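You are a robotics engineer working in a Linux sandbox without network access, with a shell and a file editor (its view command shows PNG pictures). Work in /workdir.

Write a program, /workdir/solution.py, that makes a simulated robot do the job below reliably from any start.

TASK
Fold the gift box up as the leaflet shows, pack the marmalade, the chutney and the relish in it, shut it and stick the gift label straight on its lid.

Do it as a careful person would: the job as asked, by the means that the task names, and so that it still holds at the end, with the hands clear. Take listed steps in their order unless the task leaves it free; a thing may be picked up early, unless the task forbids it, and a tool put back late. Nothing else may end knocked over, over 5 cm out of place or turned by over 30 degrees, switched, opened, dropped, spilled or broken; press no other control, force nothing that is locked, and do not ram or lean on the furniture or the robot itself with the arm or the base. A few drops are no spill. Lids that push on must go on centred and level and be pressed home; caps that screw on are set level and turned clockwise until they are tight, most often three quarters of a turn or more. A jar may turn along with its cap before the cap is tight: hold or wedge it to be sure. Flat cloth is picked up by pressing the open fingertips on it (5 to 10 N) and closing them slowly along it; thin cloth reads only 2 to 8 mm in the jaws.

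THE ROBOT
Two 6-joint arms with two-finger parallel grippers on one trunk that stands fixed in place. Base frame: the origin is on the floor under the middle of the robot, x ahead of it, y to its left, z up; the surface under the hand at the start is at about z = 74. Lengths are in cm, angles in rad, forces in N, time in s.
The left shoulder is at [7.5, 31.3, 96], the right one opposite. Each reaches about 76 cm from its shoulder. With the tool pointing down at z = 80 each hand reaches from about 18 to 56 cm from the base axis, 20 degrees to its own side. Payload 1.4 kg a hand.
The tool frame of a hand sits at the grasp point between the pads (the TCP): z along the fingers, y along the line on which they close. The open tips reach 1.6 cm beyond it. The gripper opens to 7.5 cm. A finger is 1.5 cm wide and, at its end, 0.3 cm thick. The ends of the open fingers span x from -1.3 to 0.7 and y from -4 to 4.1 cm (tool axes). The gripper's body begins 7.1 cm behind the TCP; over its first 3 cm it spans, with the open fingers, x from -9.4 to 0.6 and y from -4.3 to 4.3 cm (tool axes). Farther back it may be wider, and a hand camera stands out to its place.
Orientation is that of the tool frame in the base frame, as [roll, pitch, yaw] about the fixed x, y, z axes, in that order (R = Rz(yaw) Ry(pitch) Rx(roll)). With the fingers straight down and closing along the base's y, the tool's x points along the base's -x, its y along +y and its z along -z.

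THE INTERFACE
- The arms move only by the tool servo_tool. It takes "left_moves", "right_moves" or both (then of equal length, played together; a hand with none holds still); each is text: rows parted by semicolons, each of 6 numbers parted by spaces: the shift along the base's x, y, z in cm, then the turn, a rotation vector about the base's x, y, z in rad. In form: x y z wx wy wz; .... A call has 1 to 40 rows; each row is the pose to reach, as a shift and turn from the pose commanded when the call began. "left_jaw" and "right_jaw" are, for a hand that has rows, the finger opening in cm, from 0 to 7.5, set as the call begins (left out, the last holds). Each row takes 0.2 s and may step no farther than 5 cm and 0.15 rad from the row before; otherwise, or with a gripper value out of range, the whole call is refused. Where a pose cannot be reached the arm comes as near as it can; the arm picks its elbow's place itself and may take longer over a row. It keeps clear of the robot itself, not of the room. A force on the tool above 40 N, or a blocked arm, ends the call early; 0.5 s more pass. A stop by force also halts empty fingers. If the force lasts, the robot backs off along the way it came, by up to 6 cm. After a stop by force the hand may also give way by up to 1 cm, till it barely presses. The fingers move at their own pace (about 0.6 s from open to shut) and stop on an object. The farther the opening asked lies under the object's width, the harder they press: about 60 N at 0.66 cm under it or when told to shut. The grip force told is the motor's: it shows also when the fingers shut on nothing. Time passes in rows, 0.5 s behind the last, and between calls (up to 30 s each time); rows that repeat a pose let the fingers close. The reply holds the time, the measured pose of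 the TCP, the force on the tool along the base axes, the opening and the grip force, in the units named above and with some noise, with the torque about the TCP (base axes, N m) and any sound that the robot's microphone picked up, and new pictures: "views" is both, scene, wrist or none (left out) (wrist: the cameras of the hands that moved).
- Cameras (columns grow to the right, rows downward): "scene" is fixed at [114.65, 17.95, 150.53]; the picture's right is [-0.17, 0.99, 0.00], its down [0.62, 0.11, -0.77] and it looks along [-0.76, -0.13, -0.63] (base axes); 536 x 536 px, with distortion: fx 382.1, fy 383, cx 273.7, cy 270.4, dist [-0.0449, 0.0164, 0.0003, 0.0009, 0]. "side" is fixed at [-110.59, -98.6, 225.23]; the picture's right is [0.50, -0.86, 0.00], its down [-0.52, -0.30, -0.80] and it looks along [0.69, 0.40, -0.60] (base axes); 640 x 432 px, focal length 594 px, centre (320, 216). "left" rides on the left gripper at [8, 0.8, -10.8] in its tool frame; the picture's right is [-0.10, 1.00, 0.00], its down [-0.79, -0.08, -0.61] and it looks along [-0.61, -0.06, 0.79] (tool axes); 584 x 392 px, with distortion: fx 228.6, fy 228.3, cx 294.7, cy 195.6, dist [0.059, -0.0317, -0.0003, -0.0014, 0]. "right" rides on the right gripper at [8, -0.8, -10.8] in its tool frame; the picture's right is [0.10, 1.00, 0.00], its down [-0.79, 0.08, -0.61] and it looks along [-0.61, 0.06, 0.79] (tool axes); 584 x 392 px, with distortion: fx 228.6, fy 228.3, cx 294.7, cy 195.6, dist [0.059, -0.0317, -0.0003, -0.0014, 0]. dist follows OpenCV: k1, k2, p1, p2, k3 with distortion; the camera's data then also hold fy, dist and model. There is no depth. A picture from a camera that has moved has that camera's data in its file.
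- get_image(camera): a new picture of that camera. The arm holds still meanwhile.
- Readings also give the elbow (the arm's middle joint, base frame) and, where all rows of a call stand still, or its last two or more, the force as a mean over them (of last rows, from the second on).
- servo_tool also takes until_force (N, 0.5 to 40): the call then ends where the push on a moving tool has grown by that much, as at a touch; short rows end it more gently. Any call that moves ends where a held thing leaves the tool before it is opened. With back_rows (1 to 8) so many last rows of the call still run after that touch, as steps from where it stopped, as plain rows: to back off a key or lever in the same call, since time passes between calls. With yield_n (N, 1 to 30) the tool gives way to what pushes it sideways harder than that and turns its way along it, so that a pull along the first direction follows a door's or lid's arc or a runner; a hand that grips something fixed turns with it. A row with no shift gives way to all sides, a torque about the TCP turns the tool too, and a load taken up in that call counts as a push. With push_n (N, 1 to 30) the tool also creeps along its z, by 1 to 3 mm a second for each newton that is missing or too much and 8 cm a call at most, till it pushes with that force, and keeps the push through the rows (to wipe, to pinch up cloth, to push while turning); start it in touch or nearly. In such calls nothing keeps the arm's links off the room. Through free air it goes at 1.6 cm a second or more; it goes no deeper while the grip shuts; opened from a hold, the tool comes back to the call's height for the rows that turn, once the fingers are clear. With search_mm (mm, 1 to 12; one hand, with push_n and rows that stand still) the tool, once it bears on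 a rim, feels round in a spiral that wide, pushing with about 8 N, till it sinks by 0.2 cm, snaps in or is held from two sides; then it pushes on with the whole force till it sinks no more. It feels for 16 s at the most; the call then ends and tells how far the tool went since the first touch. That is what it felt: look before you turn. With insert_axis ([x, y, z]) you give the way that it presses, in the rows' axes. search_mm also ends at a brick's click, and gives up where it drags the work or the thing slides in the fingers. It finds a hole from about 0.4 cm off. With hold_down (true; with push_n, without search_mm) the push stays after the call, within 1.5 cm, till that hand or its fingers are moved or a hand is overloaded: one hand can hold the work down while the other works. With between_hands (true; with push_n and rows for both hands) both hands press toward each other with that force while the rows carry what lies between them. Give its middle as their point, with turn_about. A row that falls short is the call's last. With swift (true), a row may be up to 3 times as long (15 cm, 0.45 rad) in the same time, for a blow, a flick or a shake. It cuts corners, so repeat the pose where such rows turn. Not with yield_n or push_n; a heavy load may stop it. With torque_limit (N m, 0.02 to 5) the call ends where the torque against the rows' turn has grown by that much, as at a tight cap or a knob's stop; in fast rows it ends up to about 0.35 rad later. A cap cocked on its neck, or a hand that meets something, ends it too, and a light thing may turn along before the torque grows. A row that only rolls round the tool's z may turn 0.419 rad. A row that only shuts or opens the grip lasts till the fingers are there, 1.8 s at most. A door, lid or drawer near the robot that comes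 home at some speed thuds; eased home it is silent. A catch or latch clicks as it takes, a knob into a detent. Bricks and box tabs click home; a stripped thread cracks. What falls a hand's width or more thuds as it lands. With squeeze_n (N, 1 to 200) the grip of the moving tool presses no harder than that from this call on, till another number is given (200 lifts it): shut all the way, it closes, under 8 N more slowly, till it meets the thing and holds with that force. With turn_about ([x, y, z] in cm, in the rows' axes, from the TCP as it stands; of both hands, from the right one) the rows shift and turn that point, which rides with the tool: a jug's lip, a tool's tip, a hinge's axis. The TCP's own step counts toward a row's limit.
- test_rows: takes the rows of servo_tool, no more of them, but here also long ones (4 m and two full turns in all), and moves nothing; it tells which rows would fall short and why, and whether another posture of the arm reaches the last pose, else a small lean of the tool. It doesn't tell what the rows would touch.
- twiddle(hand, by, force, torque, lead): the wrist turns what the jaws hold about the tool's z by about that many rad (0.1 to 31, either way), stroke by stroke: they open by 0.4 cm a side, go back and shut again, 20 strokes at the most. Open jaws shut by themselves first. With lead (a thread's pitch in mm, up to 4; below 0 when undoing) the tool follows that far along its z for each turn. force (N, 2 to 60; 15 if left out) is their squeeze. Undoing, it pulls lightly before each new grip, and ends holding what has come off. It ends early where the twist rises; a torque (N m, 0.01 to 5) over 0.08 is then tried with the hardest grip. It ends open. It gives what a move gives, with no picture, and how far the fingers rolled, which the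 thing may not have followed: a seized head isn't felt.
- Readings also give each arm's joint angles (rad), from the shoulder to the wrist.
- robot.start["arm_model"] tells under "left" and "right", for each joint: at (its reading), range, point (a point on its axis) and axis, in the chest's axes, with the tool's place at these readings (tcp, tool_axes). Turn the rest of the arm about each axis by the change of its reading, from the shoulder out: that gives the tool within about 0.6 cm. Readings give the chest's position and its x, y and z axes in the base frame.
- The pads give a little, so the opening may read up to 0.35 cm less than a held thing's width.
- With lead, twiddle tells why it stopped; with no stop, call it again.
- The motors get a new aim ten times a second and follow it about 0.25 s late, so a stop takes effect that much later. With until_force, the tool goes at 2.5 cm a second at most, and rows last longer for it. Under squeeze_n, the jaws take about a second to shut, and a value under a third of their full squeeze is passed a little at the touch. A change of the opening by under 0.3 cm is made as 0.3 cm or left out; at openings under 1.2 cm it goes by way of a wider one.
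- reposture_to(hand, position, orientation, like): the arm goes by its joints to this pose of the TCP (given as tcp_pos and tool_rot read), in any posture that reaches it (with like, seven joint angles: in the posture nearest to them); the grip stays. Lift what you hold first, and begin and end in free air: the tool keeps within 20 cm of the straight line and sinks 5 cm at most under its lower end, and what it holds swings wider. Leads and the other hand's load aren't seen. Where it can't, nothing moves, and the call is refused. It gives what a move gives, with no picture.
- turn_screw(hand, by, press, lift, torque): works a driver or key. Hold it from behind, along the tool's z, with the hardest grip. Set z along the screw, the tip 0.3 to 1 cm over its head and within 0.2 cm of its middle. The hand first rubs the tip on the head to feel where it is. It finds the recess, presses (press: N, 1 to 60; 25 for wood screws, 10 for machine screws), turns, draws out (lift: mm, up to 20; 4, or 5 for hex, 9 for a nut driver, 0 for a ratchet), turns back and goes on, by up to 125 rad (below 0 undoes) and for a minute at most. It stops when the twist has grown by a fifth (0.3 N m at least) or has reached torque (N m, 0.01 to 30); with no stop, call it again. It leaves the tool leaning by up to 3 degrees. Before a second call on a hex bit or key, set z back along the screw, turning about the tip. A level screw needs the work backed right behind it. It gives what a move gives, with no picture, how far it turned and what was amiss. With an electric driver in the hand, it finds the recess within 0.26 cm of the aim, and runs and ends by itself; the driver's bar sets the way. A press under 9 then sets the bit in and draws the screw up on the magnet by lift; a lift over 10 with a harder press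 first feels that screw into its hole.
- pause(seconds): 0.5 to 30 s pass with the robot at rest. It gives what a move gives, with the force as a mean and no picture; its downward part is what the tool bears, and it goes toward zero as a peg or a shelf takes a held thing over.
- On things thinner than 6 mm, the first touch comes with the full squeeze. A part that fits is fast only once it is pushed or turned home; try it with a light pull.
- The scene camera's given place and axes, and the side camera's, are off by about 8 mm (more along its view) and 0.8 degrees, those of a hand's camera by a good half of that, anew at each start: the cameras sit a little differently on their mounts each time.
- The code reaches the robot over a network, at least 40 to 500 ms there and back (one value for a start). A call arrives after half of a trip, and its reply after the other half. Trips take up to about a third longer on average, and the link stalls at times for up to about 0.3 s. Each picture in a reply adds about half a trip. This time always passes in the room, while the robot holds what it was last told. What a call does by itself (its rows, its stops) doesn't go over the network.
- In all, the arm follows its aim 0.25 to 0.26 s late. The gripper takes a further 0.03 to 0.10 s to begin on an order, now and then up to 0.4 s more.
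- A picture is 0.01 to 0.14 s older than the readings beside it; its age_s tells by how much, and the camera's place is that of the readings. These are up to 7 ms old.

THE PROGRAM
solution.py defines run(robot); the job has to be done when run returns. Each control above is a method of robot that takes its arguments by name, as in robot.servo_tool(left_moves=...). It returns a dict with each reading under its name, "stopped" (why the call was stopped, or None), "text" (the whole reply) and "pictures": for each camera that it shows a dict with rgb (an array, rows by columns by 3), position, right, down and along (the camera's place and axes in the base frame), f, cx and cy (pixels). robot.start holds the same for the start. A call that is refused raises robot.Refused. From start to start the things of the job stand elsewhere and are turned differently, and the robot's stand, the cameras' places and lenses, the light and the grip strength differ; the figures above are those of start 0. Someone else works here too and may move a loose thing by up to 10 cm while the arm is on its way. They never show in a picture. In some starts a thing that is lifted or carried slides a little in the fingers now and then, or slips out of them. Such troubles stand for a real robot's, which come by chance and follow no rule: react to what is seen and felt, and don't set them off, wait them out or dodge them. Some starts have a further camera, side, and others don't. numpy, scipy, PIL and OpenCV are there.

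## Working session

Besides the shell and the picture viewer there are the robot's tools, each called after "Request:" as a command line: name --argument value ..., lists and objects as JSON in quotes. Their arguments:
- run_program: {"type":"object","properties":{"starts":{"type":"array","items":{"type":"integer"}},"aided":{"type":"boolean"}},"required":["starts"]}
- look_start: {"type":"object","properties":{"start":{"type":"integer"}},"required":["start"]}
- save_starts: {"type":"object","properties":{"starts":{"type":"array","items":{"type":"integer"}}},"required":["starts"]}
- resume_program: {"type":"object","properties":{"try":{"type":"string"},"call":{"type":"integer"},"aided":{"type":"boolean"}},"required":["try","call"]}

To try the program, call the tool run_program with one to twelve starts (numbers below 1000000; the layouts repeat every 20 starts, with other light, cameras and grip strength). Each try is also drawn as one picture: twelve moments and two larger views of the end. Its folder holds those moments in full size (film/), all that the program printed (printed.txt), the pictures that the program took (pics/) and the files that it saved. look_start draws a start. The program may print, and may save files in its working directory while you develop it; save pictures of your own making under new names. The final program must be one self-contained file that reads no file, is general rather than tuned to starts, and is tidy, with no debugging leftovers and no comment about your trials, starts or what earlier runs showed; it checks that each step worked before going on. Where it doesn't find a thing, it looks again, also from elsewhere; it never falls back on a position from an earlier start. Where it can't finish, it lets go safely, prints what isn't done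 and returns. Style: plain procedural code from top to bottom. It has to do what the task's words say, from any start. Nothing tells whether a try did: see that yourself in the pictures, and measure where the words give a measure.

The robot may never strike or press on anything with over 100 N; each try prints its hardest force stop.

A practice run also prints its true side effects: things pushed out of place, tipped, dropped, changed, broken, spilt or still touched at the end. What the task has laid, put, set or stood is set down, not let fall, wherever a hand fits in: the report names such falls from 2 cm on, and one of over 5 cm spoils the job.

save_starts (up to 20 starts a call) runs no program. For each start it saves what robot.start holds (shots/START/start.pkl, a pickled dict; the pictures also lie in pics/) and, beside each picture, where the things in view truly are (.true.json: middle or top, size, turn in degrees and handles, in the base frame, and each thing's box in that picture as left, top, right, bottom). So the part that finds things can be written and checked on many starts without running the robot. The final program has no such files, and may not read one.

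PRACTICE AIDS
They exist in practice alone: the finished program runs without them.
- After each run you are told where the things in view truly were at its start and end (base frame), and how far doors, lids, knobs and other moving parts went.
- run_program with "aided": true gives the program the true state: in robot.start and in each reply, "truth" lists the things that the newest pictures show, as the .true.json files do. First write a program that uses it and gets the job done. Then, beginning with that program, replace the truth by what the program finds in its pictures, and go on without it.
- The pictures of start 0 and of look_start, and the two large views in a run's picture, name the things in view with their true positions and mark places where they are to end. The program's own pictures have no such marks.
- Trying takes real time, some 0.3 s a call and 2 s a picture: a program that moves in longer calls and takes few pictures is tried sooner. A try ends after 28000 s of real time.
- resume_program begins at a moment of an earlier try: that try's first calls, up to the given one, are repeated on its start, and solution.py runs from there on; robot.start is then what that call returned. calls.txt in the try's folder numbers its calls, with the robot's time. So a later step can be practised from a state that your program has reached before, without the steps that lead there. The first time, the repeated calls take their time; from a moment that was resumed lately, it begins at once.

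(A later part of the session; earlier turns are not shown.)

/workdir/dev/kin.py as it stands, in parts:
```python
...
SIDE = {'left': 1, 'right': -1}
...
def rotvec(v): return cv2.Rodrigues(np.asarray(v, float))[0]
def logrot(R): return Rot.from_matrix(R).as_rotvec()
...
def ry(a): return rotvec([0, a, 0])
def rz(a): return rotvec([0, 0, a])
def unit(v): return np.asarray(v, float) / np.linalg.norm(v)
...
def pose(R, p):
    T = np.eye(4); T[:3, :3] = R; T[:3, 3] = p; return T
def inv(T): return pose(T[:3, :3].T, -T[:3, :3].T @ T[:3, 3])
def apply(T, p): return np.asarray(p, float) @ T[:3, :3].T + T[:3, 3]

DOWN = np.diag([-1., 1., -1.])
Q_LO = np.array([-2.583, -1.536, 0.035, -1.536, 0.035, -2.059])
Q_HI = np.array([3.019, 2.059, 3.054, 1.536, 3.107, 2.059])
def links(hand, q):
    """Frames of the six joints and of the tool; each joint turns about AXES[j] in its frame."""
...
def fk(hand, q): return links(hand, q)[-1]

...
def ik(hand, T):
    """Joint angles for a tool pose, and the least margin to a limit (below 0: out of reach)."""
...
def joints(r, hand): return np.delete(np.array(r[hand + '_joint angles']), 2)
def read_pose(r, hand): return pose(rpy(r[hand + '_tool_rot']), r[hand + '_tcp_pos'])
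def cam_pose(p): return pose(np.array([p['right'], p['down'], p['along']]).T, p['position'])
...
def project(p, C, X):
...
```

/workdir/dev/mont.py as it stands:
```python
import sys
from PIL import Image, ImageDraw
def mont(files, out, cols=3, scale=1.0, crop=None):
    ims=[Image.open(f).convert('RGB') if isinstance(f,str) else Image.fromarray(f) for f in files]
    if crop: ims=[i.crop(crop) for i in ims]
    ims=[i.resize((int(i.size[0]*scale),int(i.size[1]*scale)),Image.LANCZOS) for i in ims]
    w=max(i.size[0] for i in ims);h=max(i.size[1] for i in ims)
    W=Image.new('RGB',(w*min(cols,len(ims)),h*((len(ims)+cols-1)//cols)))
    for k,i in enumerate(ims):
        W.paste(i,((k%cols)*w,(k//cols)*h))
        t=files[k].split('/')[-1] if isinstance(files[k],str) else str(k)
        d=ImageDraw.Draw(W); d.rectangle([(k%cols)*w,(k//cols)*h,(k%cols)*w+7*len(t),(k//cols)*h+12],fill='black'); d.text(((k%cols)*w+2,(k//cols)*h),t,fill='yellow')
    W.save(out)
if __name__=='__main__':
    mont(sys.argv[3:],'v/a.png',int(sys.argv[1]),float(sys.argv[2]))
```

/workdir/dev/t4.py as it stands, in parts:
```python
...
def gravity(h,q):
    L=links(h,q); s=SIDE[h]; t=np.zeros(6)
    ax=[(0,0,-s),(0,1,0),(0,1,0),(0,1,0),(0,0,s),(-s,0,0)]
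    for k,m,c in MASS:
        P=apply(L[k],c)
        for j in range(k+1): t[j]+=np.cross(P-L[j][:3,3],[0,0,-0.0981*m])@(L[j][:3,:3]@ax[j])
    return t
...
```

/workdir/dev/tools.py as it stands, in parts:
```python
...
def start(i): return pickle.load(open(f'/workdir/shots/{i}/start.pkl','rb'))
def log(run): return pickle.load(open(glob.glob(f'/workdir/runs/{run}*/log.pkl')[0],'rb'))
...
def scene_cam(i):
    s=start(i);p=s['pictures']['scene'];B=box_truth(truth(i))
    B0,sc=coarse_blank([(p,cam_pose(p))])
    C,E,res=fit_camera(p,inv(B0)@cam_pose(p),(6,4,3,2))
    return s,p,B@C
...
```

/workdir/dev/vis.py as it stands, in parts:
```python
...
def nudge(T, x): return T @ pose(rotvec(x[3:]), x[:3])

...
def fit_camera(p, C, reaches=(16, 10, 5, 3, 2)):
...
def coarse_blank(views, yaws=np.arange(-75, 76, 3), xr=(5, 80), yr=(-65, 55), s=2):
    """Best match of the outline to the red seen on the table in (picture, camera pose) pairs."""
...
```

View /workdir/v/a.png

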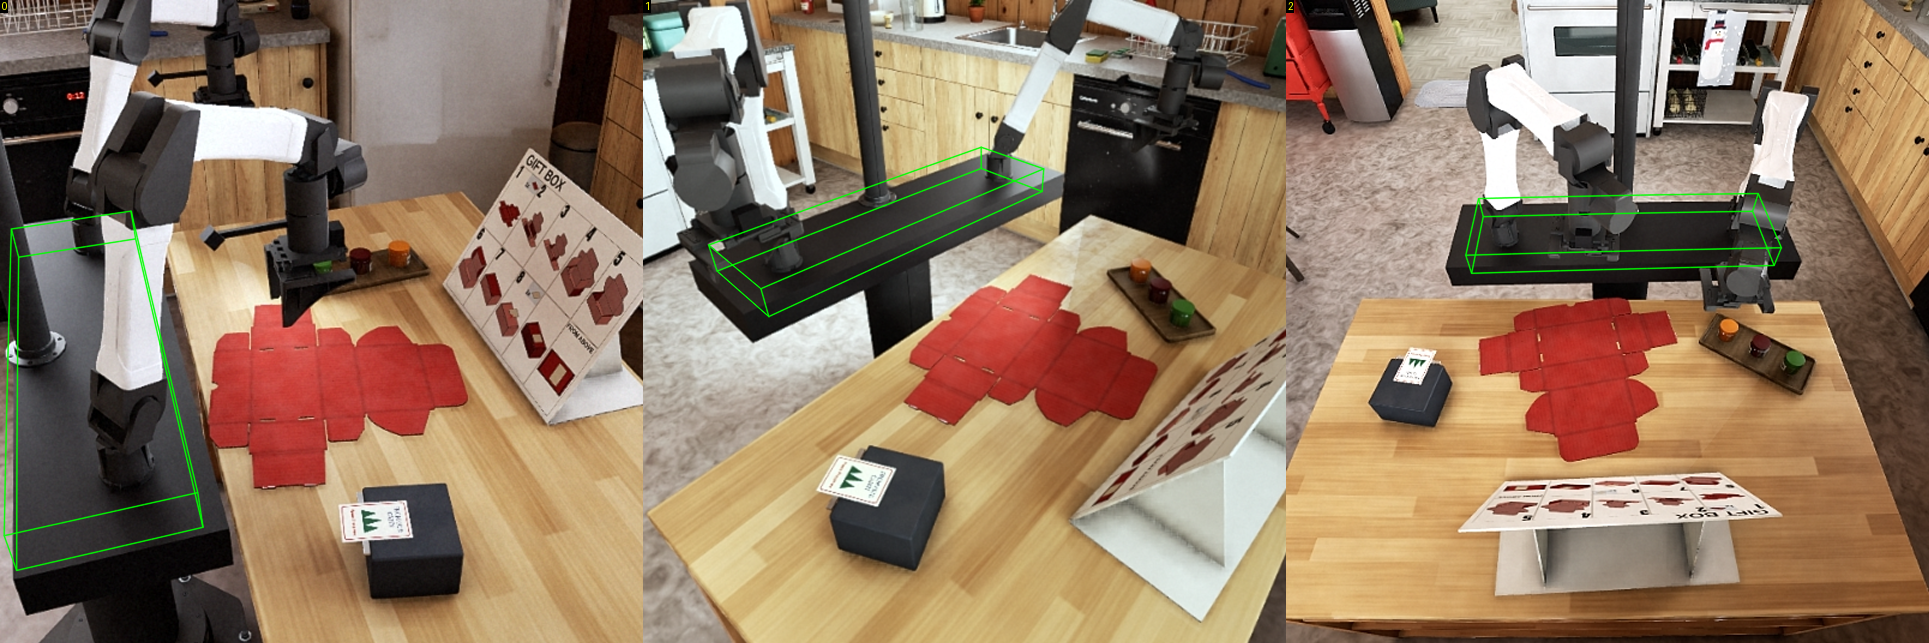

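```bash
cd /workdir; python3 - <<'E'
import sys; sys.path.insert(0,'dev')
from tools import *
L=log('002_start0')
print(L[6].keys())
ims=[]
from t4 import gravity
def tq(h,q,off,k): return q+(np.array(off)+np.array(k)*gravity(h,q))*D
for e,p in ((L[4],L[4]['pictures']['left']),(L[5],L[6]['pictures']['left'])):
    Tl=fk('left',tq('left',joints(e,'left'),[1.91,-1.14,-.16,-2.51,2.03,-2.05],[0,.1,.07,.26,.4,0])); Tr=fk('right',tq('right',joints(e,'right'),[.32,-1.77,1.12,-3.17,.68,3.55],[0,.1,0,.49,.06,0]))
    Tl=pose(rz(.21*D),[30.9+.97,-8.1+.2,74])@inv(pose(rz(-1.35*D),[30.9,-8.1+.05,74]))@Tl
    C=Tl@nudge(inv(read_pose(e,'left'))@cam_pose(p),np.r_[.3,.14,-.78,np.array([-.32,.38,.16])*D])
    s=26;a=np.arange(-13,13,1/s);z=np.arange(-24,4,1/s);A,Z=np.meshgrid(a,z)
    P=np.c_[A.ravel(),0*A.ravel(),Z.ravel()] if not ims else np.c_[0*A.ravel(),A.ravel(),Z.ravel()]
    im=cv2.remap(p['rgb'],*(project(p,C,apply(Tr,P)).astype(np.float32)-.5).reshape(A.shape+(2,)).transpose(2,0,1),cv2.INTER_CUBIC)
    im=(255*(im/255.)**.6).astype(np.uint8)
    for v in range(-12,13,2): cv2.line(im,((v+13)*s,0),((v+13)*s,2000),(0,255,255) if v==0 else (0,120,0)); cv2.putText(im,str(v),((v+13)*s,12),0,.5,(0,0,255),2)
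    for v in range(-22,4,2): cv2.line(im,(0,(v+24)*s),(2000,(v+24)*s),(0,255,255) if v==0 else (0,120,0)); cv2.putText(im,str(v),(0,(v+24)*s),0,.5,(0,0,255),2)
    ims.append(im); print((inv(Tr)@C)[:3,3])
mont(ims,'v/b.png',2,1)
E
```

```text
dict_keys(['stopped', 'text', 'taken', 'truth', 'pictures', 'cmd', 'args'])
[-2.45 29.79 -7.72]
[-31.41   0.7   -8.77]
```

View /workdir/v/b.png

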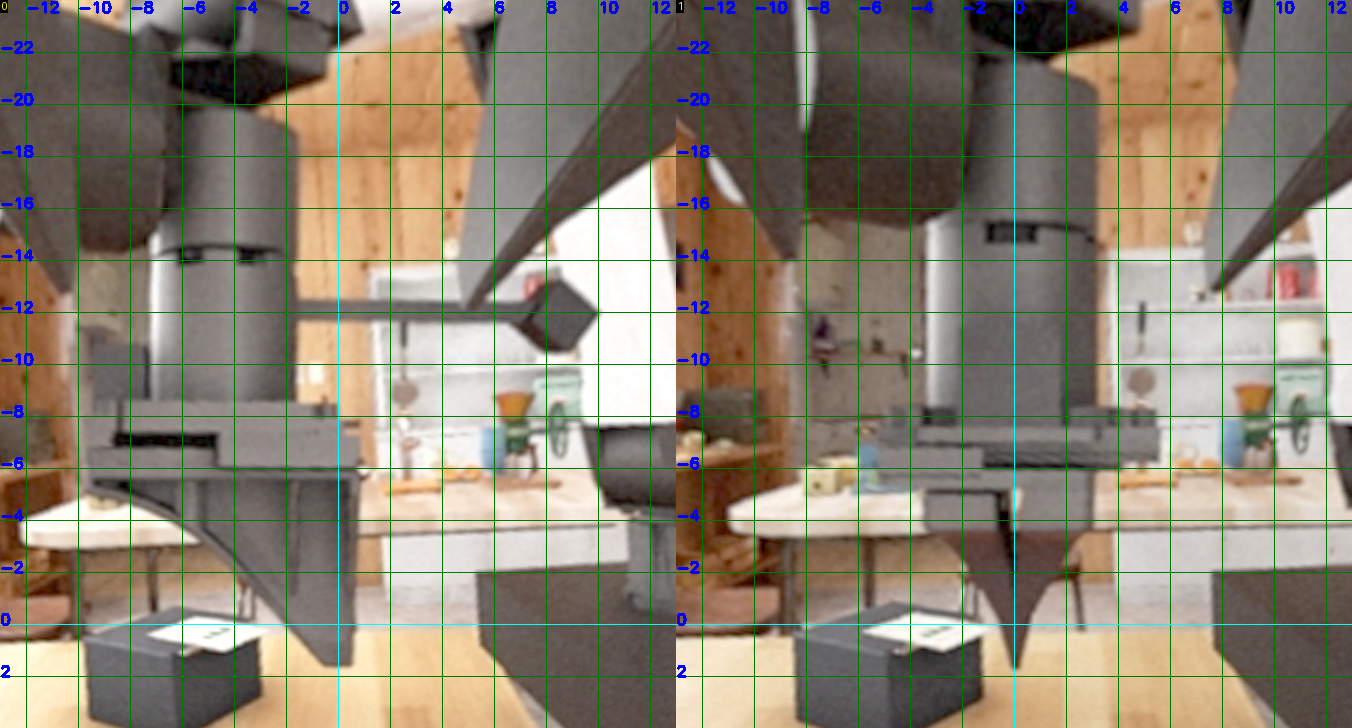

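```bash
cd /workdir; cat > dev/ctl.py <<'E'
TABLE = 74.0
AXES = {h: [(0, 0, -s), (0, 1, 0), (0, 1, 0), (0, 1, 0), (0, 0, s), (-s, 0, 0)] for h, s in SIDE.items()}
MASSES = [(1, 1.24, [0, 0, 13.2]), (2, 0.85, [12.2, 0, 5.4]), (3, 0.46, [5.8, 0, 3]), (4, 0.35, [3.5, 0, 0]), (5, 0.75, [9, 0, 0])]
FLEX = np.array([0, 0.09, 0.06, 0.45, 0.3, 0]) * D
DRAG = np.array([0.35, 1.15, 1.05, 0.85, 0.95, 0.87]) * D
TIP = np.array([0, 0, 1.6])
S = {}

class Trouble(Exception): pass

def other(hand): return 'left' if hand == 'right' else 'right'

def gravity(hand, q):
    L = links(hand, q); t = np.zeros(6)
    for k, m, c in MASSES:
        P = apply(L[k], c)
        for j in range(1, k + 1):
            w, d = L[j][:3, :3] @ AXES[hand][j], P - L[j][:3, 3]
            t[j] += 0.0981 * m * (d[0] * w[1] - d[1] * w[0])
    return t

def bend(hand, q): return S[hand]['offset'] + S[hand]['flex'] * gravity(hand, q)
def motor_angles(hand): return joints(S['reply'], hand)
def where(hand):
    q = motor_angles(hand)
    return fk(hand, q + bend(hand, q))
def tip(hand): return apply(where(hand), TIP)
def at_tip(R, p, point=TIP): return pose(R, np.asarray(p, float) - R @ point)

def drag(hand, q):
    d = S[hand]['drag'].copy()
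    d[1] *= 0.28 + 0.1 * abs(gravity(hand, q)[1])
    return d

def begin(robot):
    S.update(robot=robot, reply=robot.start, log=[])
    for h in SIDE:
        q = motor_angles(h)
        S[h] = dict(offset=np.zeros(6), flex=FLEX.copy(), mount=inv(read_pose(robot.start, h)) @ cam_pose(robot.start['pictures'][h]),
                    drag=DRAG.copy(), bias=np.zeros(6), way=np.zeros(6), want=q, aim=read_pose(robot.start, h), jaw=7.5)
        S[h]['goal'] = where(h)

def record(r, **kw):
    e = {k: v for k, v in r.items() if k != 'pictures'}
    e['pictures'] = {c: dict(p) for c, p in r.get('pictures', {}).items()}
    e['args'] = kw; e['arm'] = {h: {k: np.copy(v) for k, v in S[h].items()} for h in SIDE}; e['box'] = S.get('box')
    S['log'].append(e)

def anchor(hand, T=None):
    """Gives the arm an absolute aim, so that later rows start from a known pose."""
    A = S[hand]
    q = motor_angles(hand)
    if T is not None:
        q = ik(hand, T)[0]; q = q - bend(hand, q)
    T = fk(hand, q)
    r = S['robot'].reposture_to(hand=hand, position=T[:3, 3].tolist(), orientation=Rot.from_matrix(T[:3, :3]).as_euler('xyz').tolist(), like=np.insert(q, 2, 0).tolist())
    S['reply'] = r
    A.update(aim=T, want=q, way=np.zeros(6), goal=fk(hand, q + bend(hand, q)))
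    record(r, anchor=hand)

def between(A, B, t):
    return at_tip(rotvec(t * logrot(B[:3, :3] @ A[:3, :3].T)) @ A[:3, :3], (1 - t) * apply(A, TIP) + t * apply(B, TIP))

def apart(A, B): return np.linalg.norm(apply(A, TIP) - apply(B, TIP)), np.linalg.norm(logrot(B[:3, :3] @ A[:3, :3].T))

def aim_for(hand, T):
    """The pose to command so that the tool truly comes to T against the joints' friction."""
    A = S[hand]
    q, margin = ik(hand, T)
    if margin < 0: print('!! out of reach', hand, T[:3, 3], q)
    q = q - bend(hand, q)
    A['way'] = np.clip(A['way'] + (q - A['want']) / (0.15 * D), -1, 1)
    A['want'], A['goal'] = q, T
    return fk(hand, np.clip(q + A['way'] * drag(hand, q) + A['bias'], Q_LO + 0.005, Q_HI - 0.005))

def send(aims, **kw):
    """Plays lists of aims, one list for each hand, in as few calls as the limits on rows allow."""
    rows = {h: [] for h in aims}
    for i in range(len(next(iter(aims.values())))):
        last = {h: rows[h][-1] if rows[h] else S[h]['aim'] for h in aims}
        n = max(int(max(d / 4.6, a / 0.145)) + 1 for d, a in (apart(last[h], aims[h][i]) for h in aims))
        for h in aims: rows[h] += [between(last[h], aims[h][i], (k + 1) / n) for k in range(n)]
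    n = len(next(iter(rows.values())))
    views = kw.pop('views', 'none')
    for i in range(0, n, 40):
        args = dict(kw, views=views if i + 40 >= n else 'none')
        for h in rows:
            C = S[h]['aim']
            args[h + '_moves'] = '; '.join(' '.join('%.5f' % v for v in np.r_[T[:3, 3] - C[:3, 3], logrot(T[:3, :3] @ C[:3, :3].T)]) for T in rows[h][i:i + 40])
            S[h]['aim'] = rows[h][i:i + 40][-1]
        r = S['reply'] = S['robot'].servo_tool(**args)
        record(r, **args)
        short = [h for h in rows if any(k.startswith(h + ' hand out of reach') for k in r)]
        if r['stopped'] or short:
            print('STOP', r['stopped'], [l for l in r['text'].split('\n') if 'reach' in l])
            raise Trouble('stopped')
    return r

def move(left=None, right=None, step=3.0, turn=0.11, rest=1, free=False, **kw):
    """Takes the tools through lists of true poses; step and turn are per row."""
    ways = {h: (w if isinstance(w, list) else [w]) for h, w in (('left', left), ('right', right)) if w is not None}
    aims = {h: [] for h in ways}
    before = {h: S[h]['want'] for h in ways}
    for i in range(max(len(w) for w in ways.values())):
        legs = {h: (S[h]['goal'], w[min(i, len(w) - 1)]) for h, w in ways.items()}
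        n = max(int(max(d / step, a / turn) - 1e-6) + 1 for d, a in (apart(*leg) for leg in legs.values()))
        for h, (A, B) in legs.items(): aims[h] += [aim_for(h, between(A, B, (k + 1) / n)) for k in range(n)]
    for h in ways:
        aims[h] += aims[h][-1:] * rest
        S[h]['jaw'] = kw.get(h + '_jaw', S[h]['jaw'])
    r = send(aims, **kw)
    if free:
        for h in ways: learn(h, before[h])
    return r

def learn(hand, before):
    """Adapts the friction model to where a move through free air has ended."""
    A = S[hand]
    miss = np.clip(A['want'] - motor_angles(hand), -0.8 * D, 0.8 * D)
    sure = (np.abs(A['way']) == 1) & (A['way'] * (A['want'] - before) > 2 * D)
    A['drag'] += 0.2 * sure * miss * A['way']
    A['bias'] += 0.2 * sure * miss

def lag(hand): return tip(hand) - apply(S[hand]['goal'], TIP)

def tool(yaw=0, pitch=0, roll=0):
    """Tool that leans so that its tip points 'pitch' degrees ahead along the heading 'yaw', rolled about its own axis."""
    return rz(yaw * D) @ ry(-pitch * D) @ DOWN @ rz(roll * D)

def snap(camera):
    r = S['robot'].get_image(camera=camera)
    record(r, cam=camera); S['last'] = r
    return r['pictures'][camera]

def camera(hand): return where(hand) @ S[hand]['mount']
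E
cat > dev/cal.py <<'E'
def view_pose(hand, eye, target, roll):
    """Tool pose whose camera, at eye, sees target above the fingers, with the last joint near roll."""
    d = unit(np.asarray(target, float) - eye)
    m = unit([-0.36, 0, 0.93])
    Rt = np.array([np.cross([0, 1, 0], m), [0, 1, 0], m]).T
    best = (0.5, None)
    for a in np.arange(-180, 180, 12) * D:
        x = unit(np.cross(np.cross(d, [np.cos(a), np.sin(a), 0]), d))
        R = np.array([x, np.cross(d, x), d]).T @ Rt.T
        T = pose(R, eye - R @ [8, 0, -10.8])
        q, margin = ik(hand, T)
        if margin > 0.12 and abs(q[5] - roll) < best[0]: best = (abs(q[5] - roll), T)
    return best[1]

def pose_weight(p, C, edges):
    X, uv, n = edges[:3]
    def miss(C): return ((project(p, C, X) - uv) * n).sum(1)
    J = np.array([(miss(nudge(C, e * 1e-4)) - miss(C)) / 1e-4 for e in np.eye(6)]).T
    cov = np.linalg.inv(J.T @ J + 1e-6 * np.eye(6)) * 0.6 ** 2 + np.diag([0.04 ** 2] * 3 + [0.0015 ** 2] * 3)
    return np.linalg.cholesky(np.linalg.inv(cov)).T

def sight_blank(p, C, guess, spread=8):
    """The camera's pose in the frame of the flat blank, which lies near guess."""
    yaw = logrot(guess[:3, :3])[2] / D
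    B, area = coarse_blank([(p, C)], yaw + np.arange(-12, 13, 2), guess[0, 3] + np.array([-spread, spread]), guess[1, 3] + np.array([-spread, spread]))
    fit = fit_camera(p, inv(B) @ C)
    if fit is None or len(fit[2]) < 70 or np.percentile(np.abs(fit[2]), 80) > 0.7: return None
    return fit[0], pose_weight(p, *fit[:2])

def solve_arms(sights, guess):
    """Joint offsets, camera mounts and the blank's pose from the hand cameras' sights of the blank."""
    hands = list(SIDE)
    loads = [gravity(h, q) for h, q, C, W in sights]
    def unpack(x):
        return guess @ pose(rz(x[2]), [x[0], x[1], 0]), {h: (x[3 + 13 * i:9 + 13 * i], nudge(S[h]['mount0'], x[9 + 13 * i:15 + 13 * i]), FLEX * (1 + x[15 + 13 * i])) for i, h in enumerate(hands)}
    def miss(x):
        B, arms = unpack(x)
        out = []
        for (h, q, C, W), load in zip(sights, loads):
            offset, mount, flex = arms[h]
            d = inv(B @ C) @ fk(h, q + offset + flex * load) @ mount
            out.append(W @ np.r_[d[:3, 3], logrot(d[:3, :3])])
        return np.r_[np.concatenate(out), x[3:] / np.tile(np.r_[[1.5 * D] * 3, [3 * D] * 3, .3, .3, .6, [0.35 * D] * 3, 0.4], 2)]
    sol = least_squares(miss, np.zeros(29), loss='soft_l1')
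    B, arms = unpack(sol.x)
    for h in hands:
        S[h]['offset'], S[h]['mount'], S[h]['flex'] = arms[h]
        S[h]['goal'] = fk(h, S[h]['want'] + bend(h, S[h]['want']))
    print('calibration', np.sqrt(np.mean(sol.fun ** 2)), len(sights), B[:2, 3], logrot(B[:3, :3])[2] / D, sol.x[3:9] / D, sol.x[9:12], sol.x[16:22] / D, sol.x[22:25], sol.x[[15, 28]])
    return B

def swing(hand, T):
    """Poses along the straight line in the joints from the present goal to T."""
    a, b = ik(hand, S[hand]['goal'])[0], ik(hand, T)[0]
    return [fk(hand, a + (b - a) * t) for t in np.linspace(0, 1, 7)[1:]]

def parked(hand): return pose(tool(0), [30, 36 * SIDE[hand], 98])

def calibrate():
    p = S['robot'].start['pictures']['scene']
    B, area = coarse_blank([(p, cam_pose(p))])
    sights = []
    for h in SIDE:
        S[h]['mount0'] = S[h]['mount']
        anchor(h, pose(tool(0), S[h]['goal'][:3, 3] + [0, 0, 1]))
    move(left=swing('left', parked('left')), right=swing('right', parked('right')), free=True, left_jaw=0, right_jaw=0)
    target = apply(B, [4, 0, 0])
    for h in SIDE:
        s = SIDE[h]
        for dx, dy, z, roll in [(0, 22, 100, -1.2), (-6, 12, 108, -0.6), (6, 8, 102, 0.3), (-8, 16, 98, 0.6), (-4, 4, 104, 1.5), (4, 18, 104, 1.2), (8, 24, 96, -1.6)]:
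            for more in (0, 4, 8, 12):
                eye = np.array([max(target[0] + dx - more / 2, 24), target[1] + s * (dy + more), z])
                T = view_pose(h, eye, target, roll)
                if T is not None: break
            if T is None: continue
            p = move(**{h: swing(h, T)}, free=True, views='wrist')['pictures'][h]
            print(h, (S[h]['want'] - motor_angles(h)) / D, lag(h))
            got = sight_blank(p, camera(h), B)
            if got: sights.append((h, motor_angles(h), *got))
        move(**{h: swing(h, parked(h))}, free=True)
    S['box'] = solve_arms(sights, B)
E
cat > dev/dbg.py <<'E'
import pickle, os
def save_state(name):
    pickle.dump({k: v for k, v in S.items() if k not in ('robot', 'log', 'last', 'reply')}, open(name + '.pkl', 'wb')); print('STATE', name, 'call', len(S['log']))
def load_state(robot, path):
    S.update(pickle.load(open(path, 'rb'))); S.update(robot=robot, reply=robot.start, log=[])
def dump():
    for e in S['log']:
        e.pop('text', None) if not e.get('stopped') and 'click' not in e.get('text', '') else None
    pickle.dump(S['log'], open('log.pkl', 'wb'))
SHORT = {'front wall': 'F', 'back wall': 'B', 'lid': 'lid', 'tuck flap': 'tuck'}
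def angles(r=None):
    r = r or S.get('last') or S['reply']; out = []
    for t in r.get('truth', []):
        n = t['name'].replace('gift box ', '')
        if 'now' in t and abs(t['now']) > 0.5: out.append('%s=%.0f' % (SHORT.get(n, ''.join(w[0] for w in n.split())), t['now']))
        if n == 'gift box':
            T = inv(S['box']) @ pose(rz((t['yaw'] + 90) * D), t['centre']); out.append('box(%.1f %.1f %.1f %.0f t%s)' % (*T[:3, 3], logrot(T[:3, :3])[2] / D, t['tilt']))
    return ' '.join(sorted(out))
def tell(tag, *hands, cam='scene'):
    if cam: snap(cam)
    Bi = inv(S['box'])
    print(tag, *['%s %s lag %s' % (h[0], apply(Bi, tip(h)), Bi[:3, :3] @ lag(h)) for h in hands], angles() if cam else '', *[l for l in S['reply']['text'].split('\n') if 'sound' in l or 'heard' in l])
E
cat > dev/e3.py <<'E'
def run(robot):
    begin(robot)
    try:
        calibrate()
        save_state('cal')
    finally:
        dump()
E
cat > mk <<'E'
#!/bin/bash
cd /workdir; cat dev/kin.py dev/vis.py dev/ctl.py dev/cal.py dev/dbg.py "$@" > solution.py; python3 -c "import solution"
E
chmod +x mk; ./mk dev/e3.py
```

```text
(no output)
```

Request:
run_program --starts '[7]' --aided true

```text
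start 7: the program ran to its end; ended at 73 s after 19 calls; force stops 0; side effects: none; picture: runs/004_start7/film.png
truly, at the start (base frame, cm): gift box middle [32.6, -5.0, 74.1], turned -103.0 degrees; marmalade middle [63.6, 24.0, 76.7], turned 83.0 degrees; gift box inside top [32.9, -5.1, 74.3], turned -103.0 degrees; chutney middle [55.4, 23.7, 76.7], turned 92.0 degrees; relish middle [47.2, 23.3, 76.7], turned 101.0 degrees; gift label middle [34.1, -43.8, 81.5], turned -104.0 degrees; gift box right outer wall middle [29.6, -17.8, 74.1], turned to -0.0 degrees (shut 90.0, open 0.0); gift box right wall top middle [28.7, -21.3, 74.1], turned to 0.0 degrees (shut 90.0, open 0.0); gift box right front ear middle [21.3, -14.7, 74.1], turned to -0.0 degrees (shut 90.0, open 0.0); gift box right back ear middle [38.3, -18.7, 74.1], turned to 0.0 degrees (shut 90.0, open 0.0); gift box right inner wall middle [27.9, -24.7, 74.1], turned to 0.0 degrees (shut 90.0, open 0.0); gift box front wall middle [23.9, -3.0, 74.1], turned to 0.0 degrees (shut 90.0, open 0.0); gift box back wall middle [41.2, -7.1, 74.1], turned to -0.0 degrees (shut 90.0, open 0.0); gift box right lid wing middle [47.2, -19.9, 74.1], turned to 0.0 degrees (shut 90.0, open 0.0); gift box lid middle [49.7, -9.1, 74.1], turned to -0.0 degrees (shut 90.0, open 0.0); gift box left outer wall middle [35.6, 7.7, 74.1], turned to -0.0 degrees (shut 90.0, open 0.0)
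truly, at the end (base frame, cm): gift box middle [32.6, -5.0, 74.1], turned -103.0 degrees; marmalade middle [63.6, 24.0, 76.7], turned 83.0 degrees; gift box inside top [32.9, -5.1, 74.3], turned -103.0 degrees; chutney middle [55.4, 23.7, 76.7], turned 92.0 degrees; relish middle [47.2, 23.3, 76.7], turned 101.0 degrees; gift label middle [34.1, -43.8, 81.5], turned -104.0 degrees; label feeder middle [38.0, -44.8, 77.7], turned -104.0 degrees; gift box right inner wall middle [27.9, -24.7, 74.1], turned to 0.0 degrees (shut 90.0, open 0.0); gift box right wall top middle [28.7, -21.3, 74.1], turned to 0.0 degrees (shut 90.0, open 0.0); gift box right outer wall middle [29.6, -17.8, 74.1], turned to -0.0 degrees (shut 90.0, open 0.0); gift box right back ear middle [38.3, -18.7, 74.1], turned to 0.0 degrees (shut 90.0, open 0.0); gift box left inner wall middle [37.2, 14.6, 74.1], turned to 0.0 degrees (shut 90.0, open 0.0); gift box right front ear middle [21.3, -14.7, 74.1], turned to -0.0 degrees (shut 90.0, open 0.0); gift box right lid wing middle [47.2, -19.9, 74.1], turned to 0.0 degrees (shut 90.0, open 0.0); gift box left wall top middle [36.4, 11.2, 74.1], turned to 0.0 degrees (shut 90.0, open 0.0); gift box left front ear middle [26.8, 8.7, 74.1], turned to -0.0 degrees (shut 90.0, open 0.0)
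truly, parts that move: gift box right outer wall turns from 90 (shut) to 0 (open) degrees: -0 at the start, -0 to -0 on the way, -0 at the end; gift box right wall top turns from 90 (shut) to 0 (open) degrees: 0 at the start, 0 to 0 on the way, 0 at the end; gift box right front ear turns from 90 (shut) to 0 (open) degrees: -0 at the start, -0 to -0 on the way, -0 at the end; gift box right back ear turns from 90 (shut) to 0 (open) degrees: 0 at the start, 0 to 0 on the way, 0 at the end; gift box right inner wall turns from 90 (shut) to 0 (open) degrees: 0 at the start, 0 to 0 on the way, 0 at the end; gift box front wall turns from 90 (shut) to 0 (open) degrees: 0 at the start, 0 to 0 on the way, 0 at the end; gift box back wall turns from 90 (shut) to 0 (open) degrees: -0 at the start, -0 to -0 on the way, -0 at the end; gift box right lid wing turns from 90 (shut) to 0 (open) degrees: 0 at the start, 0 to 0 on the way, 0 at the end
left [-0.43 -0.2   0.1  -0.2  -0.25 -0.33] [-0.2  -0.12 -0.1 ]
left [-0.2   0.4  -0.66  0.26  0.36  0.  ] [-0.28 -0.02 -0.05]
left [ 0.14 -0.5  -0.51  0.3  -0.45  0.04] [-0.13  0.23 -0.63]
left [ 0.14  0.05  0.03 -0.6  -0.16  0.14] [-0.11  0.19  0.  ]
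left [ 0.22 -0.41  0.16 -0.1   0.16  0.18] [ 0.08  0.09 -0.18]
left [ 0.22 -0.03 -0.24  0.67 -0.68 -0.12] [ 0.13  0.22 -0.34]
left [ 0.03  0.06 -0.42  0.54 -0.22  0.12] [ 0.06  0.07 -0.14]
right [ 0.14 -0.08 -0.2  -0.24  0.1  -0.1 ] [-0.19 -0.14 -0.15]
right [-0.19 -0.01 -0.21  0.11  0.37  0.24] [-0.16  0.14 -0.11]
right [ 0.11 -0.29  0.46 -0.02 -0.37  0.16] [ 0.13 -0.15 -0.15]
right [-0.32 -0.41  0.03  0.09 -0.38 -0.61] [-0.09  0.12 -0.27]
right [-0.08  0.41 -0.09 -0.16 -0.2   0.42] [-0.11 -0.03  0.13]
right [ 0.14 -0.3   0.2   0.45 -0.53  0.01] [ 0.13 -0.18 -0.3 ]
right [ 0.12 -0.41  0.11  0.08 -0.22 -0.12] [ 0.07 -0.13 -0.22]
calibration 1.4268899293130115 14 [32.12 -4.83] -13.092012977276848 [-1.03 -0.5  -0.51  2.35 -0.28  1.12] [ 0.05 -0.16  0.66] [ 1.15 -1.13  0.12  0.26  2.33  3.  ] [-0.01 -0.12  0.45] [-0.03 -0.01]
STATE cal call 19
```

```bash
cd /workdir; cat >> dev/dbg.py <<'E'
def bt(R, p): return S['box'] @ at_tip(R, p)
def lean(x=0, y=0, spin=0):
    """Tool in the box's axes: spun about the vertical, then its tip leaning x degrees to +x and y degrees to +y."""
    return rotvec(np.array([y, -x, 0]) * D) @ rz(spin * D) @ DOWN
E
cat > dev/e4.py <<'E'
def run(robot):
    load_state(robot, '/workdir/runs/004_start7/cal.pkl')
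    try:
        L = lean(0, -20, 0); R = lean(0, 35, 0)
        move(left=swing('left', bt(L, [0, 5, 8])), right=swing('right', bt(R, [0, -24.5, 5])), free=True)
        move(left=bt(L, [0, 5, 1]), right=bt(R, [0, -24.5, 1]), step=1.5); tell('above', 'left', 'right', cam=None)
        for z in (0.3, 0, -0.5):
            move(left=bt(L, [0, 5, z * 2]), right=bt(R, [0, -24.5, z * .6])); tell('down', 'left', 'right', cam=None)
        for y in (-23.5, -22.8, -22):
            move(right=bt(R, [0, y, -0.2]), step=0.4); tell('in', 'left', 'right')
        snap('right')
        for y, z in ((-22, 0.5), (-21.7, 1.2), (-21, 2.5), (-20, 4)):
            move(right=bt(R, [0, y, z]), step=0.4); tell('up', 'left', 'right')
        snap('right')
    finally:
        dump()
E
./mk dev/e4.py
```

```text
(no output)
```

Request:
resume_program --try "runs/004_start7" --call 19 --aided true

```text
start 7: the program crashed; ended at 78 s after 2 calls; force stops 0; side effects: none; picture: runs/005_start7/film.png
truly, at the start (base frame, cm): gift box middle [32.6, -5.0, 74.1], turned -103.0 degrees; marmalade middle [63.6, 24.0, 76.7], turned 83.0 degrees; gift box inside top [32.9, -5.1, 74.3], turned -103.0 degrees; chutney middle [55.4, 23.7, 76.7], turned 92.0 degrees; relish middle [47.2, 23.3, 76.7], turned 101.0 degrees; gift label middle [34.1, -43.8, 81.5], turned -104.0 degrees; gift box right outer wall middle [29.6, -17.8, 74.1], turned to -0.0 degrees (shut 90.0, open 0.0); gift box right wall top middle [28.7, -21.3, 74.1], turned to 0.0 degrees (shut 90.0, open 0.0); gift box right front ear middle [21.3, -14.7, 74.1], turned to -0.0 degrees (shut 90.0, open 0.0); gift box right back ear middle [38.3, -18.7, 74.1], turned to 0.0 degrees (shut 90.0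, open 0.0); gift box right inner wall middle [27.9, -24.7, 74.1], turned to 0.0 degrees (shut 90.0, open 0.0); gift box front wall middle [23.9, -3.0, 74.1], turned to 0.0 degrees (shut 90.0, open 0.0); gift box back wall middle [41.2, -7.1, 74.1], turned to -0.0 degrees (shut 90.0, open 0.0); gift box right lid wing middle [47.2, -19.9, 74.1], turned to 0.0 degrees (shut 90.0, open 0.0); gift box lid middle [49.7, -9.1, 74.1], turned to -0.0 degrees (shut 90.0, open 0.0); gift box left outer wall middle [35.6, 7.7, 74.1], turned to -0.0 degrees (shut 90.0, open 0.0)
truly, at the end (base frame, cm): gift box middle [32.6, -5.0, 74.1], turned -103.0 degrees; marmalade middle [63.6, 24.0, 76.7], turned 83.0 degrees; gift box inside top [32.9, -5.1, 74.3], turned -103.0 degrees; chutney middle [55.4, 23.7, 76.7], turned 92.0 degrees; relish middle [47.2, 23.3, 76.7], turned 101.0 degrees; gift label middle [34.1, -43.8, 81.5], turned -104.0 degrees; gift box right inner wall middle [27.9, -24.7, 74.1], turned to 0.0 degrees (shut 90.0, open 0.0); gift box left outer wall middle [35.6, 7.7, 74.1], turned to -0.0 degrees (shut 90.0, open 0.0); gift box right wall top middle [28.7, -21.3, 74.1], turned to 0.0 degrees (shut 90.0, open 0.0); gift box front wall middle [23.9, -3.0, 74.1], turned to 0.0 degrees (shut 90.0, open 0.0); gift box left front ear middle [26.8, 8.7, 74.1], turned to -0.0 degrees (shut 90.0, open 0.0); gift box back wall middle [41.2, -7.1, 74.1], turned to -0.0 degrees (shut 90.0, open 0.0); gift box left wall top middle [36.4, 11.2, 74.1], turned to 0.0 degrees (shut 90.0, open 0.0); gift box left back ear middle [43.8, 4.6, 74.1], turned to 0.0 degrees (shut 90.0, open 0.0); gift box right outer wall middle [29.6, -17.8, 74.1], turned to -0.0 degrees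 (shut 90.0, open 0.0); gift box left inner wall middle [37.2, 14.6, 74.1], turned to 0.0 degrees (shut 90.0, open 0.0)
truly, parts that move: gift box right outer wall turns from 90 (shut) to 0 (open) degrees: -0 at the start, -0 to -0 on the way, -0 at the end; gift box right wall top turns from 90 (shut) to 0 (open) degrees: 0 at the start, 0 to 0 on the way, 0 at the end; gift box right front ear turns from 90 (shut) to 0 (open) degrees: -0 at the start, -0 to -0 on the way, -0 at the end; gift box right back ear turns from 90 (shut) to 0 (open) degrees: 0 at the start, 0 to 0 on the way, 0 at the end; gift box right inner wall turns from 90 (shut) to 0 (open) degrees: 0 at the start, 0 to 0 on the way, 0 at the end; gift box front wall turns from 90 (shut) to 0 (open) degrees: 0 at the start, 0 to 0 on the way, 0 at the end; gift box back wall turns from 90 (shut) to 0 (open) degrees: -0 at the start, -0 to -0 on the way, -0 at the end; gift box right lid wing turns from 90 (shut) to 0 (open) degrees: 0 at the start, 0 to 0 on the way, 0 at the end
STOP None ["right hand out of reach, approached as far as the arm can: row 2 (row 2: the arm would meet the robot's body; short by 0.7 cm and 0.0 rad)"]
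Traceback (most recent call last):
  File "solution.py", line 431, in run
    move(left=bt(L, [0, 5, 1]), right=bt(R, [0, -24.5, 1]), step=1.5); tell('above', 'left', 'right', cam=None)
    ~~~~^^^^^^^^^^^^^^^^^^^^^^^^^^^^^^^^^^^^^^^^^^^^^^^^^^^^^^^^^^^^^
  File "solution.py", line 294, in move
    r = send(aims, **kw)
  File "solution.py", line 279, in send
    raise Trouble('stopped')
<run_path>.Trouble: stopped
```

```bash
cd /workdir; cat > dev/e4.py <<'E'
def run(robot):
    begin(robot)
    try:
        calibrate()
        save_state('cal')
        L = lean(10, -20, 0); R = lean(0, 35, 0)
        move(left=swing('left', bt(L, [0, 5, 8])), right=swing('right', bt(R, [0, -24.5, 5])), free=True)
        move(left=bt(L, [0, 5, 1]), right=bt(R, [0, -24.5, 1]), step=1.5); tell('above', 'left', 'right', cam=None)
        for z in (0.3, 0, -0.5):
            move(left=bt(L, [0, 5, z * 2]), right=bt(R, [0, -24.5, z * .6])); tell('down', 'left', 'right', cam=None)
        for y in (-23.5, -22.8, -22):
            move(right=bt(R, [0, y, -0.2]), step=0.4); tell('in', 'left', 'right')
        snap('right')
        for y, z in ((-22, 0.5), (-21.7, 1.2), (-21, 2.5), (-20, 4)):
            move(right=bt(R, [0, y, z]), step=0.4); tell('up', 'left', 'right')
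        snap('right')
    finally:
        dump()
E
sed -i '/print(h, (S\[h\]\[.want.\] - motor_angles/d' dev/cal.py; ./mk dev/e4.py
```

```text
(no output)
```

Request:
run_program --starts '[6]' --aided true

```text
start 6: the program ran to its end; ended at 89 s after 38 calls; force stops 0; side effects: jam box is still touched; picture: runs/006_start6/film.png
truly, at the start (base frame, cm): gift box middle [41.3, -3.1, 74.1], turned -89.0 degrees; marmalade middle [39.5, 31.5, 76.7], turned -92.0 degrees; gift box inside top [41.7, -3.0, 74.3], turned -89.0 degrees; chutney middle [47.7, 32.5, 76.7], turned -83.0 degrees; relish middle [55.8, 33.5, 76.7], turned -74.0 degrees; gift label middle [53.3, -37.6, 81.5], turned -80.0 degrees; gift box left inner wall middle [40.9, 17.1, 74.1], turned to 0.0 degrees (shut 90.0, open 0.0); gift box left wall top middle [41.0, 13.6, 74.1], turned to 0.0 degrees (shut 90.0, open 0.0); gift box left front ear middle [32.3, 8.7, 74.1], turned to -0.0 degrees (shut 90.0, open 0.0); gift box left outer wall middle [41.0, 10.0, 74.1], turned to -0.0 degrees (shut 90.0, open 0.0); label feeder middle [57.3, -36.9, 77.7], turned -80.0 degrees; jar tray middle [47.7, 32.5, 74.6], turned -83.0 degrees; gift box right inner wall middle [41.8, -23.3, 74.1], turned to 0.0 degrees (shut 90.0, open 0.0); gift box left back ear middle [49.8, 9.1, 74.1], turned to 0.0 degrees (shut 90.0, open 0.0); gift box right wall top middle [41.7, -19.7, 74.1], turned to 0.0 degrees (shut 90.0, open 0.0); gift box front wall middle [32.4, -3.3, 74.1], turned to 0.0 degrees (shut 90.0, open 0.0)
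truly, at the end (base frame, cm): gift box middle [41.4, -3.3, 74.1], turned -89.0 degrees; marmalade middle [39.5, 31.5, 76.7], turned -92.0 degrees; gift box inside top [41.8, -3.3, 74.3], turned -89.0 degrees; chutney middle [47.7, 32.5, 76.7], turned -83.0 degrees; relish middle [55.8, 33.5, 76.7], turned -74.0 degrees; gift label middle [53.3, -37.6, 81.5], turned -80.0 degrees; gift box right inner wall middle [41.9, -23.5, 74.2], turned to -0.0 degrees (shut 90.0, open 0.0); gift box right wall top middle [41.8, -20.0, 74.2], turned to 0.0 degrees (shut 90.0, open 0.0); gift box left outer wall middle [41.1, 9.8, 74.2], turned to 0.0 degrees (shut 90.0, open 0.0); gift box right outer wall middle [41.7, -16.4, 74.2], turned to 0.0 degrees (shut 90.0, open 0.0); gift box front wall middle [32.6, -3.5, 74.2], turned to 0.0 degrees (shut 90.0, open 0.0); gift box left front ear middle [32.4, 8.5, 74.2], turned to 0.0 degrees (shut 90.0, open 0.0); gift box back wall middle [50.4, -3.1, 74.1], turned to -0.0 degrees (shut 90.0, open 0.0); gift box left wall top middle [41.0, 13.4, 74.2], turned to -0.0 degrees (shut 90.0, open 0.0); gift box left back ear middle [49.9, 8.9, 74.2], turned to 0.0 degrees (shut 90.0, open 0.0); gift box right front ear middle [33.0, -15.5, 74.2], turned to 0.0 degrees (shut 90.0, open 0.0)
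truly, parts that move: gift box left inner wall turns from 90 (shut) to 0 (open) degrees: 0 at the start, 0 to 0 on the way, -0 at the end; gift box left wall top turns from 90 (shut) to 0 (open) degrees: 0 at the start, 0 to 0 on the way, -0 at the end; gift box left front ear turns from 90 (shut) to 0 (open) degrees: -0 at the start, -0 to -0 on the way, 0 at the end; gift box left outer wall turns from 90 (shut) to 0 (open) degrees: -0 at the start, -0 to -0 on the way, 0 at the end; gift box right inner wall turns from 90 (shut) to 0 (open) degrees: 0 at the start, 0 to 0 on the way, -0 at the end; gift box left back ear turns from 90 (shut) to 0 (open) degrees: 0 at the start, 0 to 0 on the way, 0 at the end; gift box right wall top turns from 90 (shut) to 0 (open) degrees: 0 at the start, 0 to 0 on the way, 0 at the end; gift box front wall turns from 90 (shut) to 0 (open) degrees: 0 at the start, 0 to 0 on the way, 0 at the end
calibration 1.3406561517907714 12 [41.44 -4.22] -0.6471860895774328 [ 1.63 -1.72 -0.18 -2.82 -0.22  0.55] [ 0.26 -0.05 -0.23] [-1.26 -1.81  0.75  0.62  2.46  2.56] [-0.14 -0.06 -0.2 ] [0.27 0.23]
STATE cal call 17
above l [-0.39  4.86  0.85] lag [-0.39 -0.14 -0.15] r [  0.12 -24.08   3.19] lag [0.12 0.42 2.19] 
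down l [-0.2  4.8  0.6] lag [-0.2 -0.2  0. ] r [  0.11 -24.1    3.13] lag [0.11 0.4  2.95] 
down l [-0.22  4.76  0.6 ] lag [-0.22 -0.24  0.6 ] r [  0.08 -24.07   3.08] lag [0.08 0.43 3.08] 
down l [-0.11  4.55  0.58] lag [-0.11 -0.45  1.58] r [  0.1  -23.98   3.07] lag [0.1  0.52 3.37] 
in l [-0.11  4.51  0.6 ] lag [-0.11 -0.49  1.6 ] r [  0.4  -23.56   3.25] lag [ 0.4  -0.06  3.45] box(-0.1 0.9 0.1 2 t0)
in l [-0.13  4.48  0.61] lag [-0.13 -0.52  1.61] r [  0.43 -23.36   3.2 ] lag [ 0.43 -0.56  3.4 ] box(-0.1 0.9 0.1 2 t0)
in l [-0.11  4.57  0.53] lag [-0.11 -0.43  1.53] r [  0.48 -23.24   3.09] lag [ 0.48 -1.24  3.29] box(-0.1 0.9 0.1 2 t0)
up l [-0.11  4.57  0.53] lag [-0.11 -0.43  1.53] r [  0.45 -23.23   3.17] lag [ 0.45 -1.23  2.67] box(-0.1 0.9 0.1 2 t0)
up l [-0.09  4.52  0.55] lag [-0.09 -0.48  1.55] r [  0.45 -23.23   3.2 ] lag [ 0.45 -1.53  2.  ] box(-0.1 0.9 0.1 2 t0)
up l [-0.1   4.51  0.55] lag [-0.1  -0.49  1.55] r [ -0.3  -20.67   3.31] lag [-0.3   0.33  0.81] box(-0.1 0.9 0.1 2 t0)
up l [-0.1   4.51  0.55] lag [-0.1  -0.49  1.55] r [ -0.41 -19.93   3.93] lag [-0.41  0.07 -0.07] box(-0.1 0.9 0.1 2 t0)
```

```bash
cd /workdir; ls runs/006_start6/pics | grep png | tail -12 | tr '\n' ' '; P=runs/006_start6/pics; python3 dev/mont.py 3 1.1 $(ls $P/*scene.png | sed -n 2p) $(ls $P/*right.png | tail -2)
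```

```text
021_right.png 022_right.png 024_right.png 036_scene.png 038_scene.png 040_scene.png 041_right.png 043_scene.png 045_scene.png 047_scene.png 049_scene.png 050_right.png 
```

View /workdir/v/a.png

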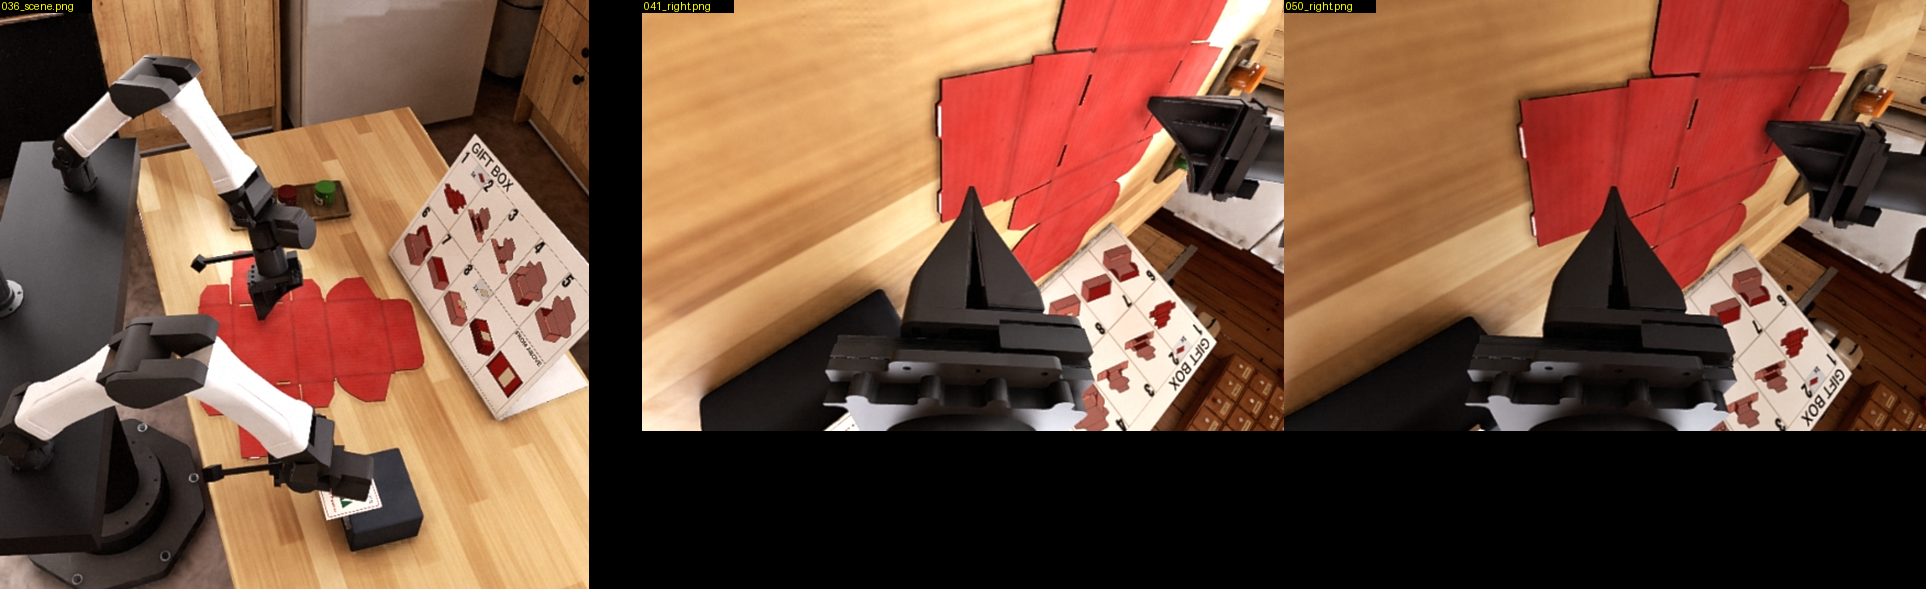

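```bash
cd /workdir; cat > dev/e4.py <<'E'
def run(robot):
    load_state(robot, '/workdir/runs/006_start6/cal.pkl')
    try:
        L = lean(0, -35, 0); R = lean(5, 15, 0)
        move(right=swing('right', bt(R, [0, -2, 8])), left=swing('left', bt(L, [0, 24.5, 5])), free=True)
        move(right=bt(R, [0, -2, 1]), left=bt(L, [0, 24.5, 1]), step=1.5); tell('above', 'left', 'right', cam=None)
        for z in (0.3, -0.5):
            move(right=bt(R, [0, -2, z * 2]), left=bt(L, [0, 24.5, z * .6])); tell('down', 'left', 'right', cam=None)
        for y in (23.5, 22.8, 22):
            move(left=bt(L, [0, y, -0.2]), step=0.4); tell('in', 'left', 'right')
        snap('left')
        for y, z in ((22, 0.5), (21.7, 1.2), (21, 2.5), (20, 4)):
            move(left=bt(L, [0, y, z]), step=0.4); tell('up', 'left', 'right')
        snap('left')
    finally:
        dump()
E
./mk dev/e4.py
```

```text
(no output)
```

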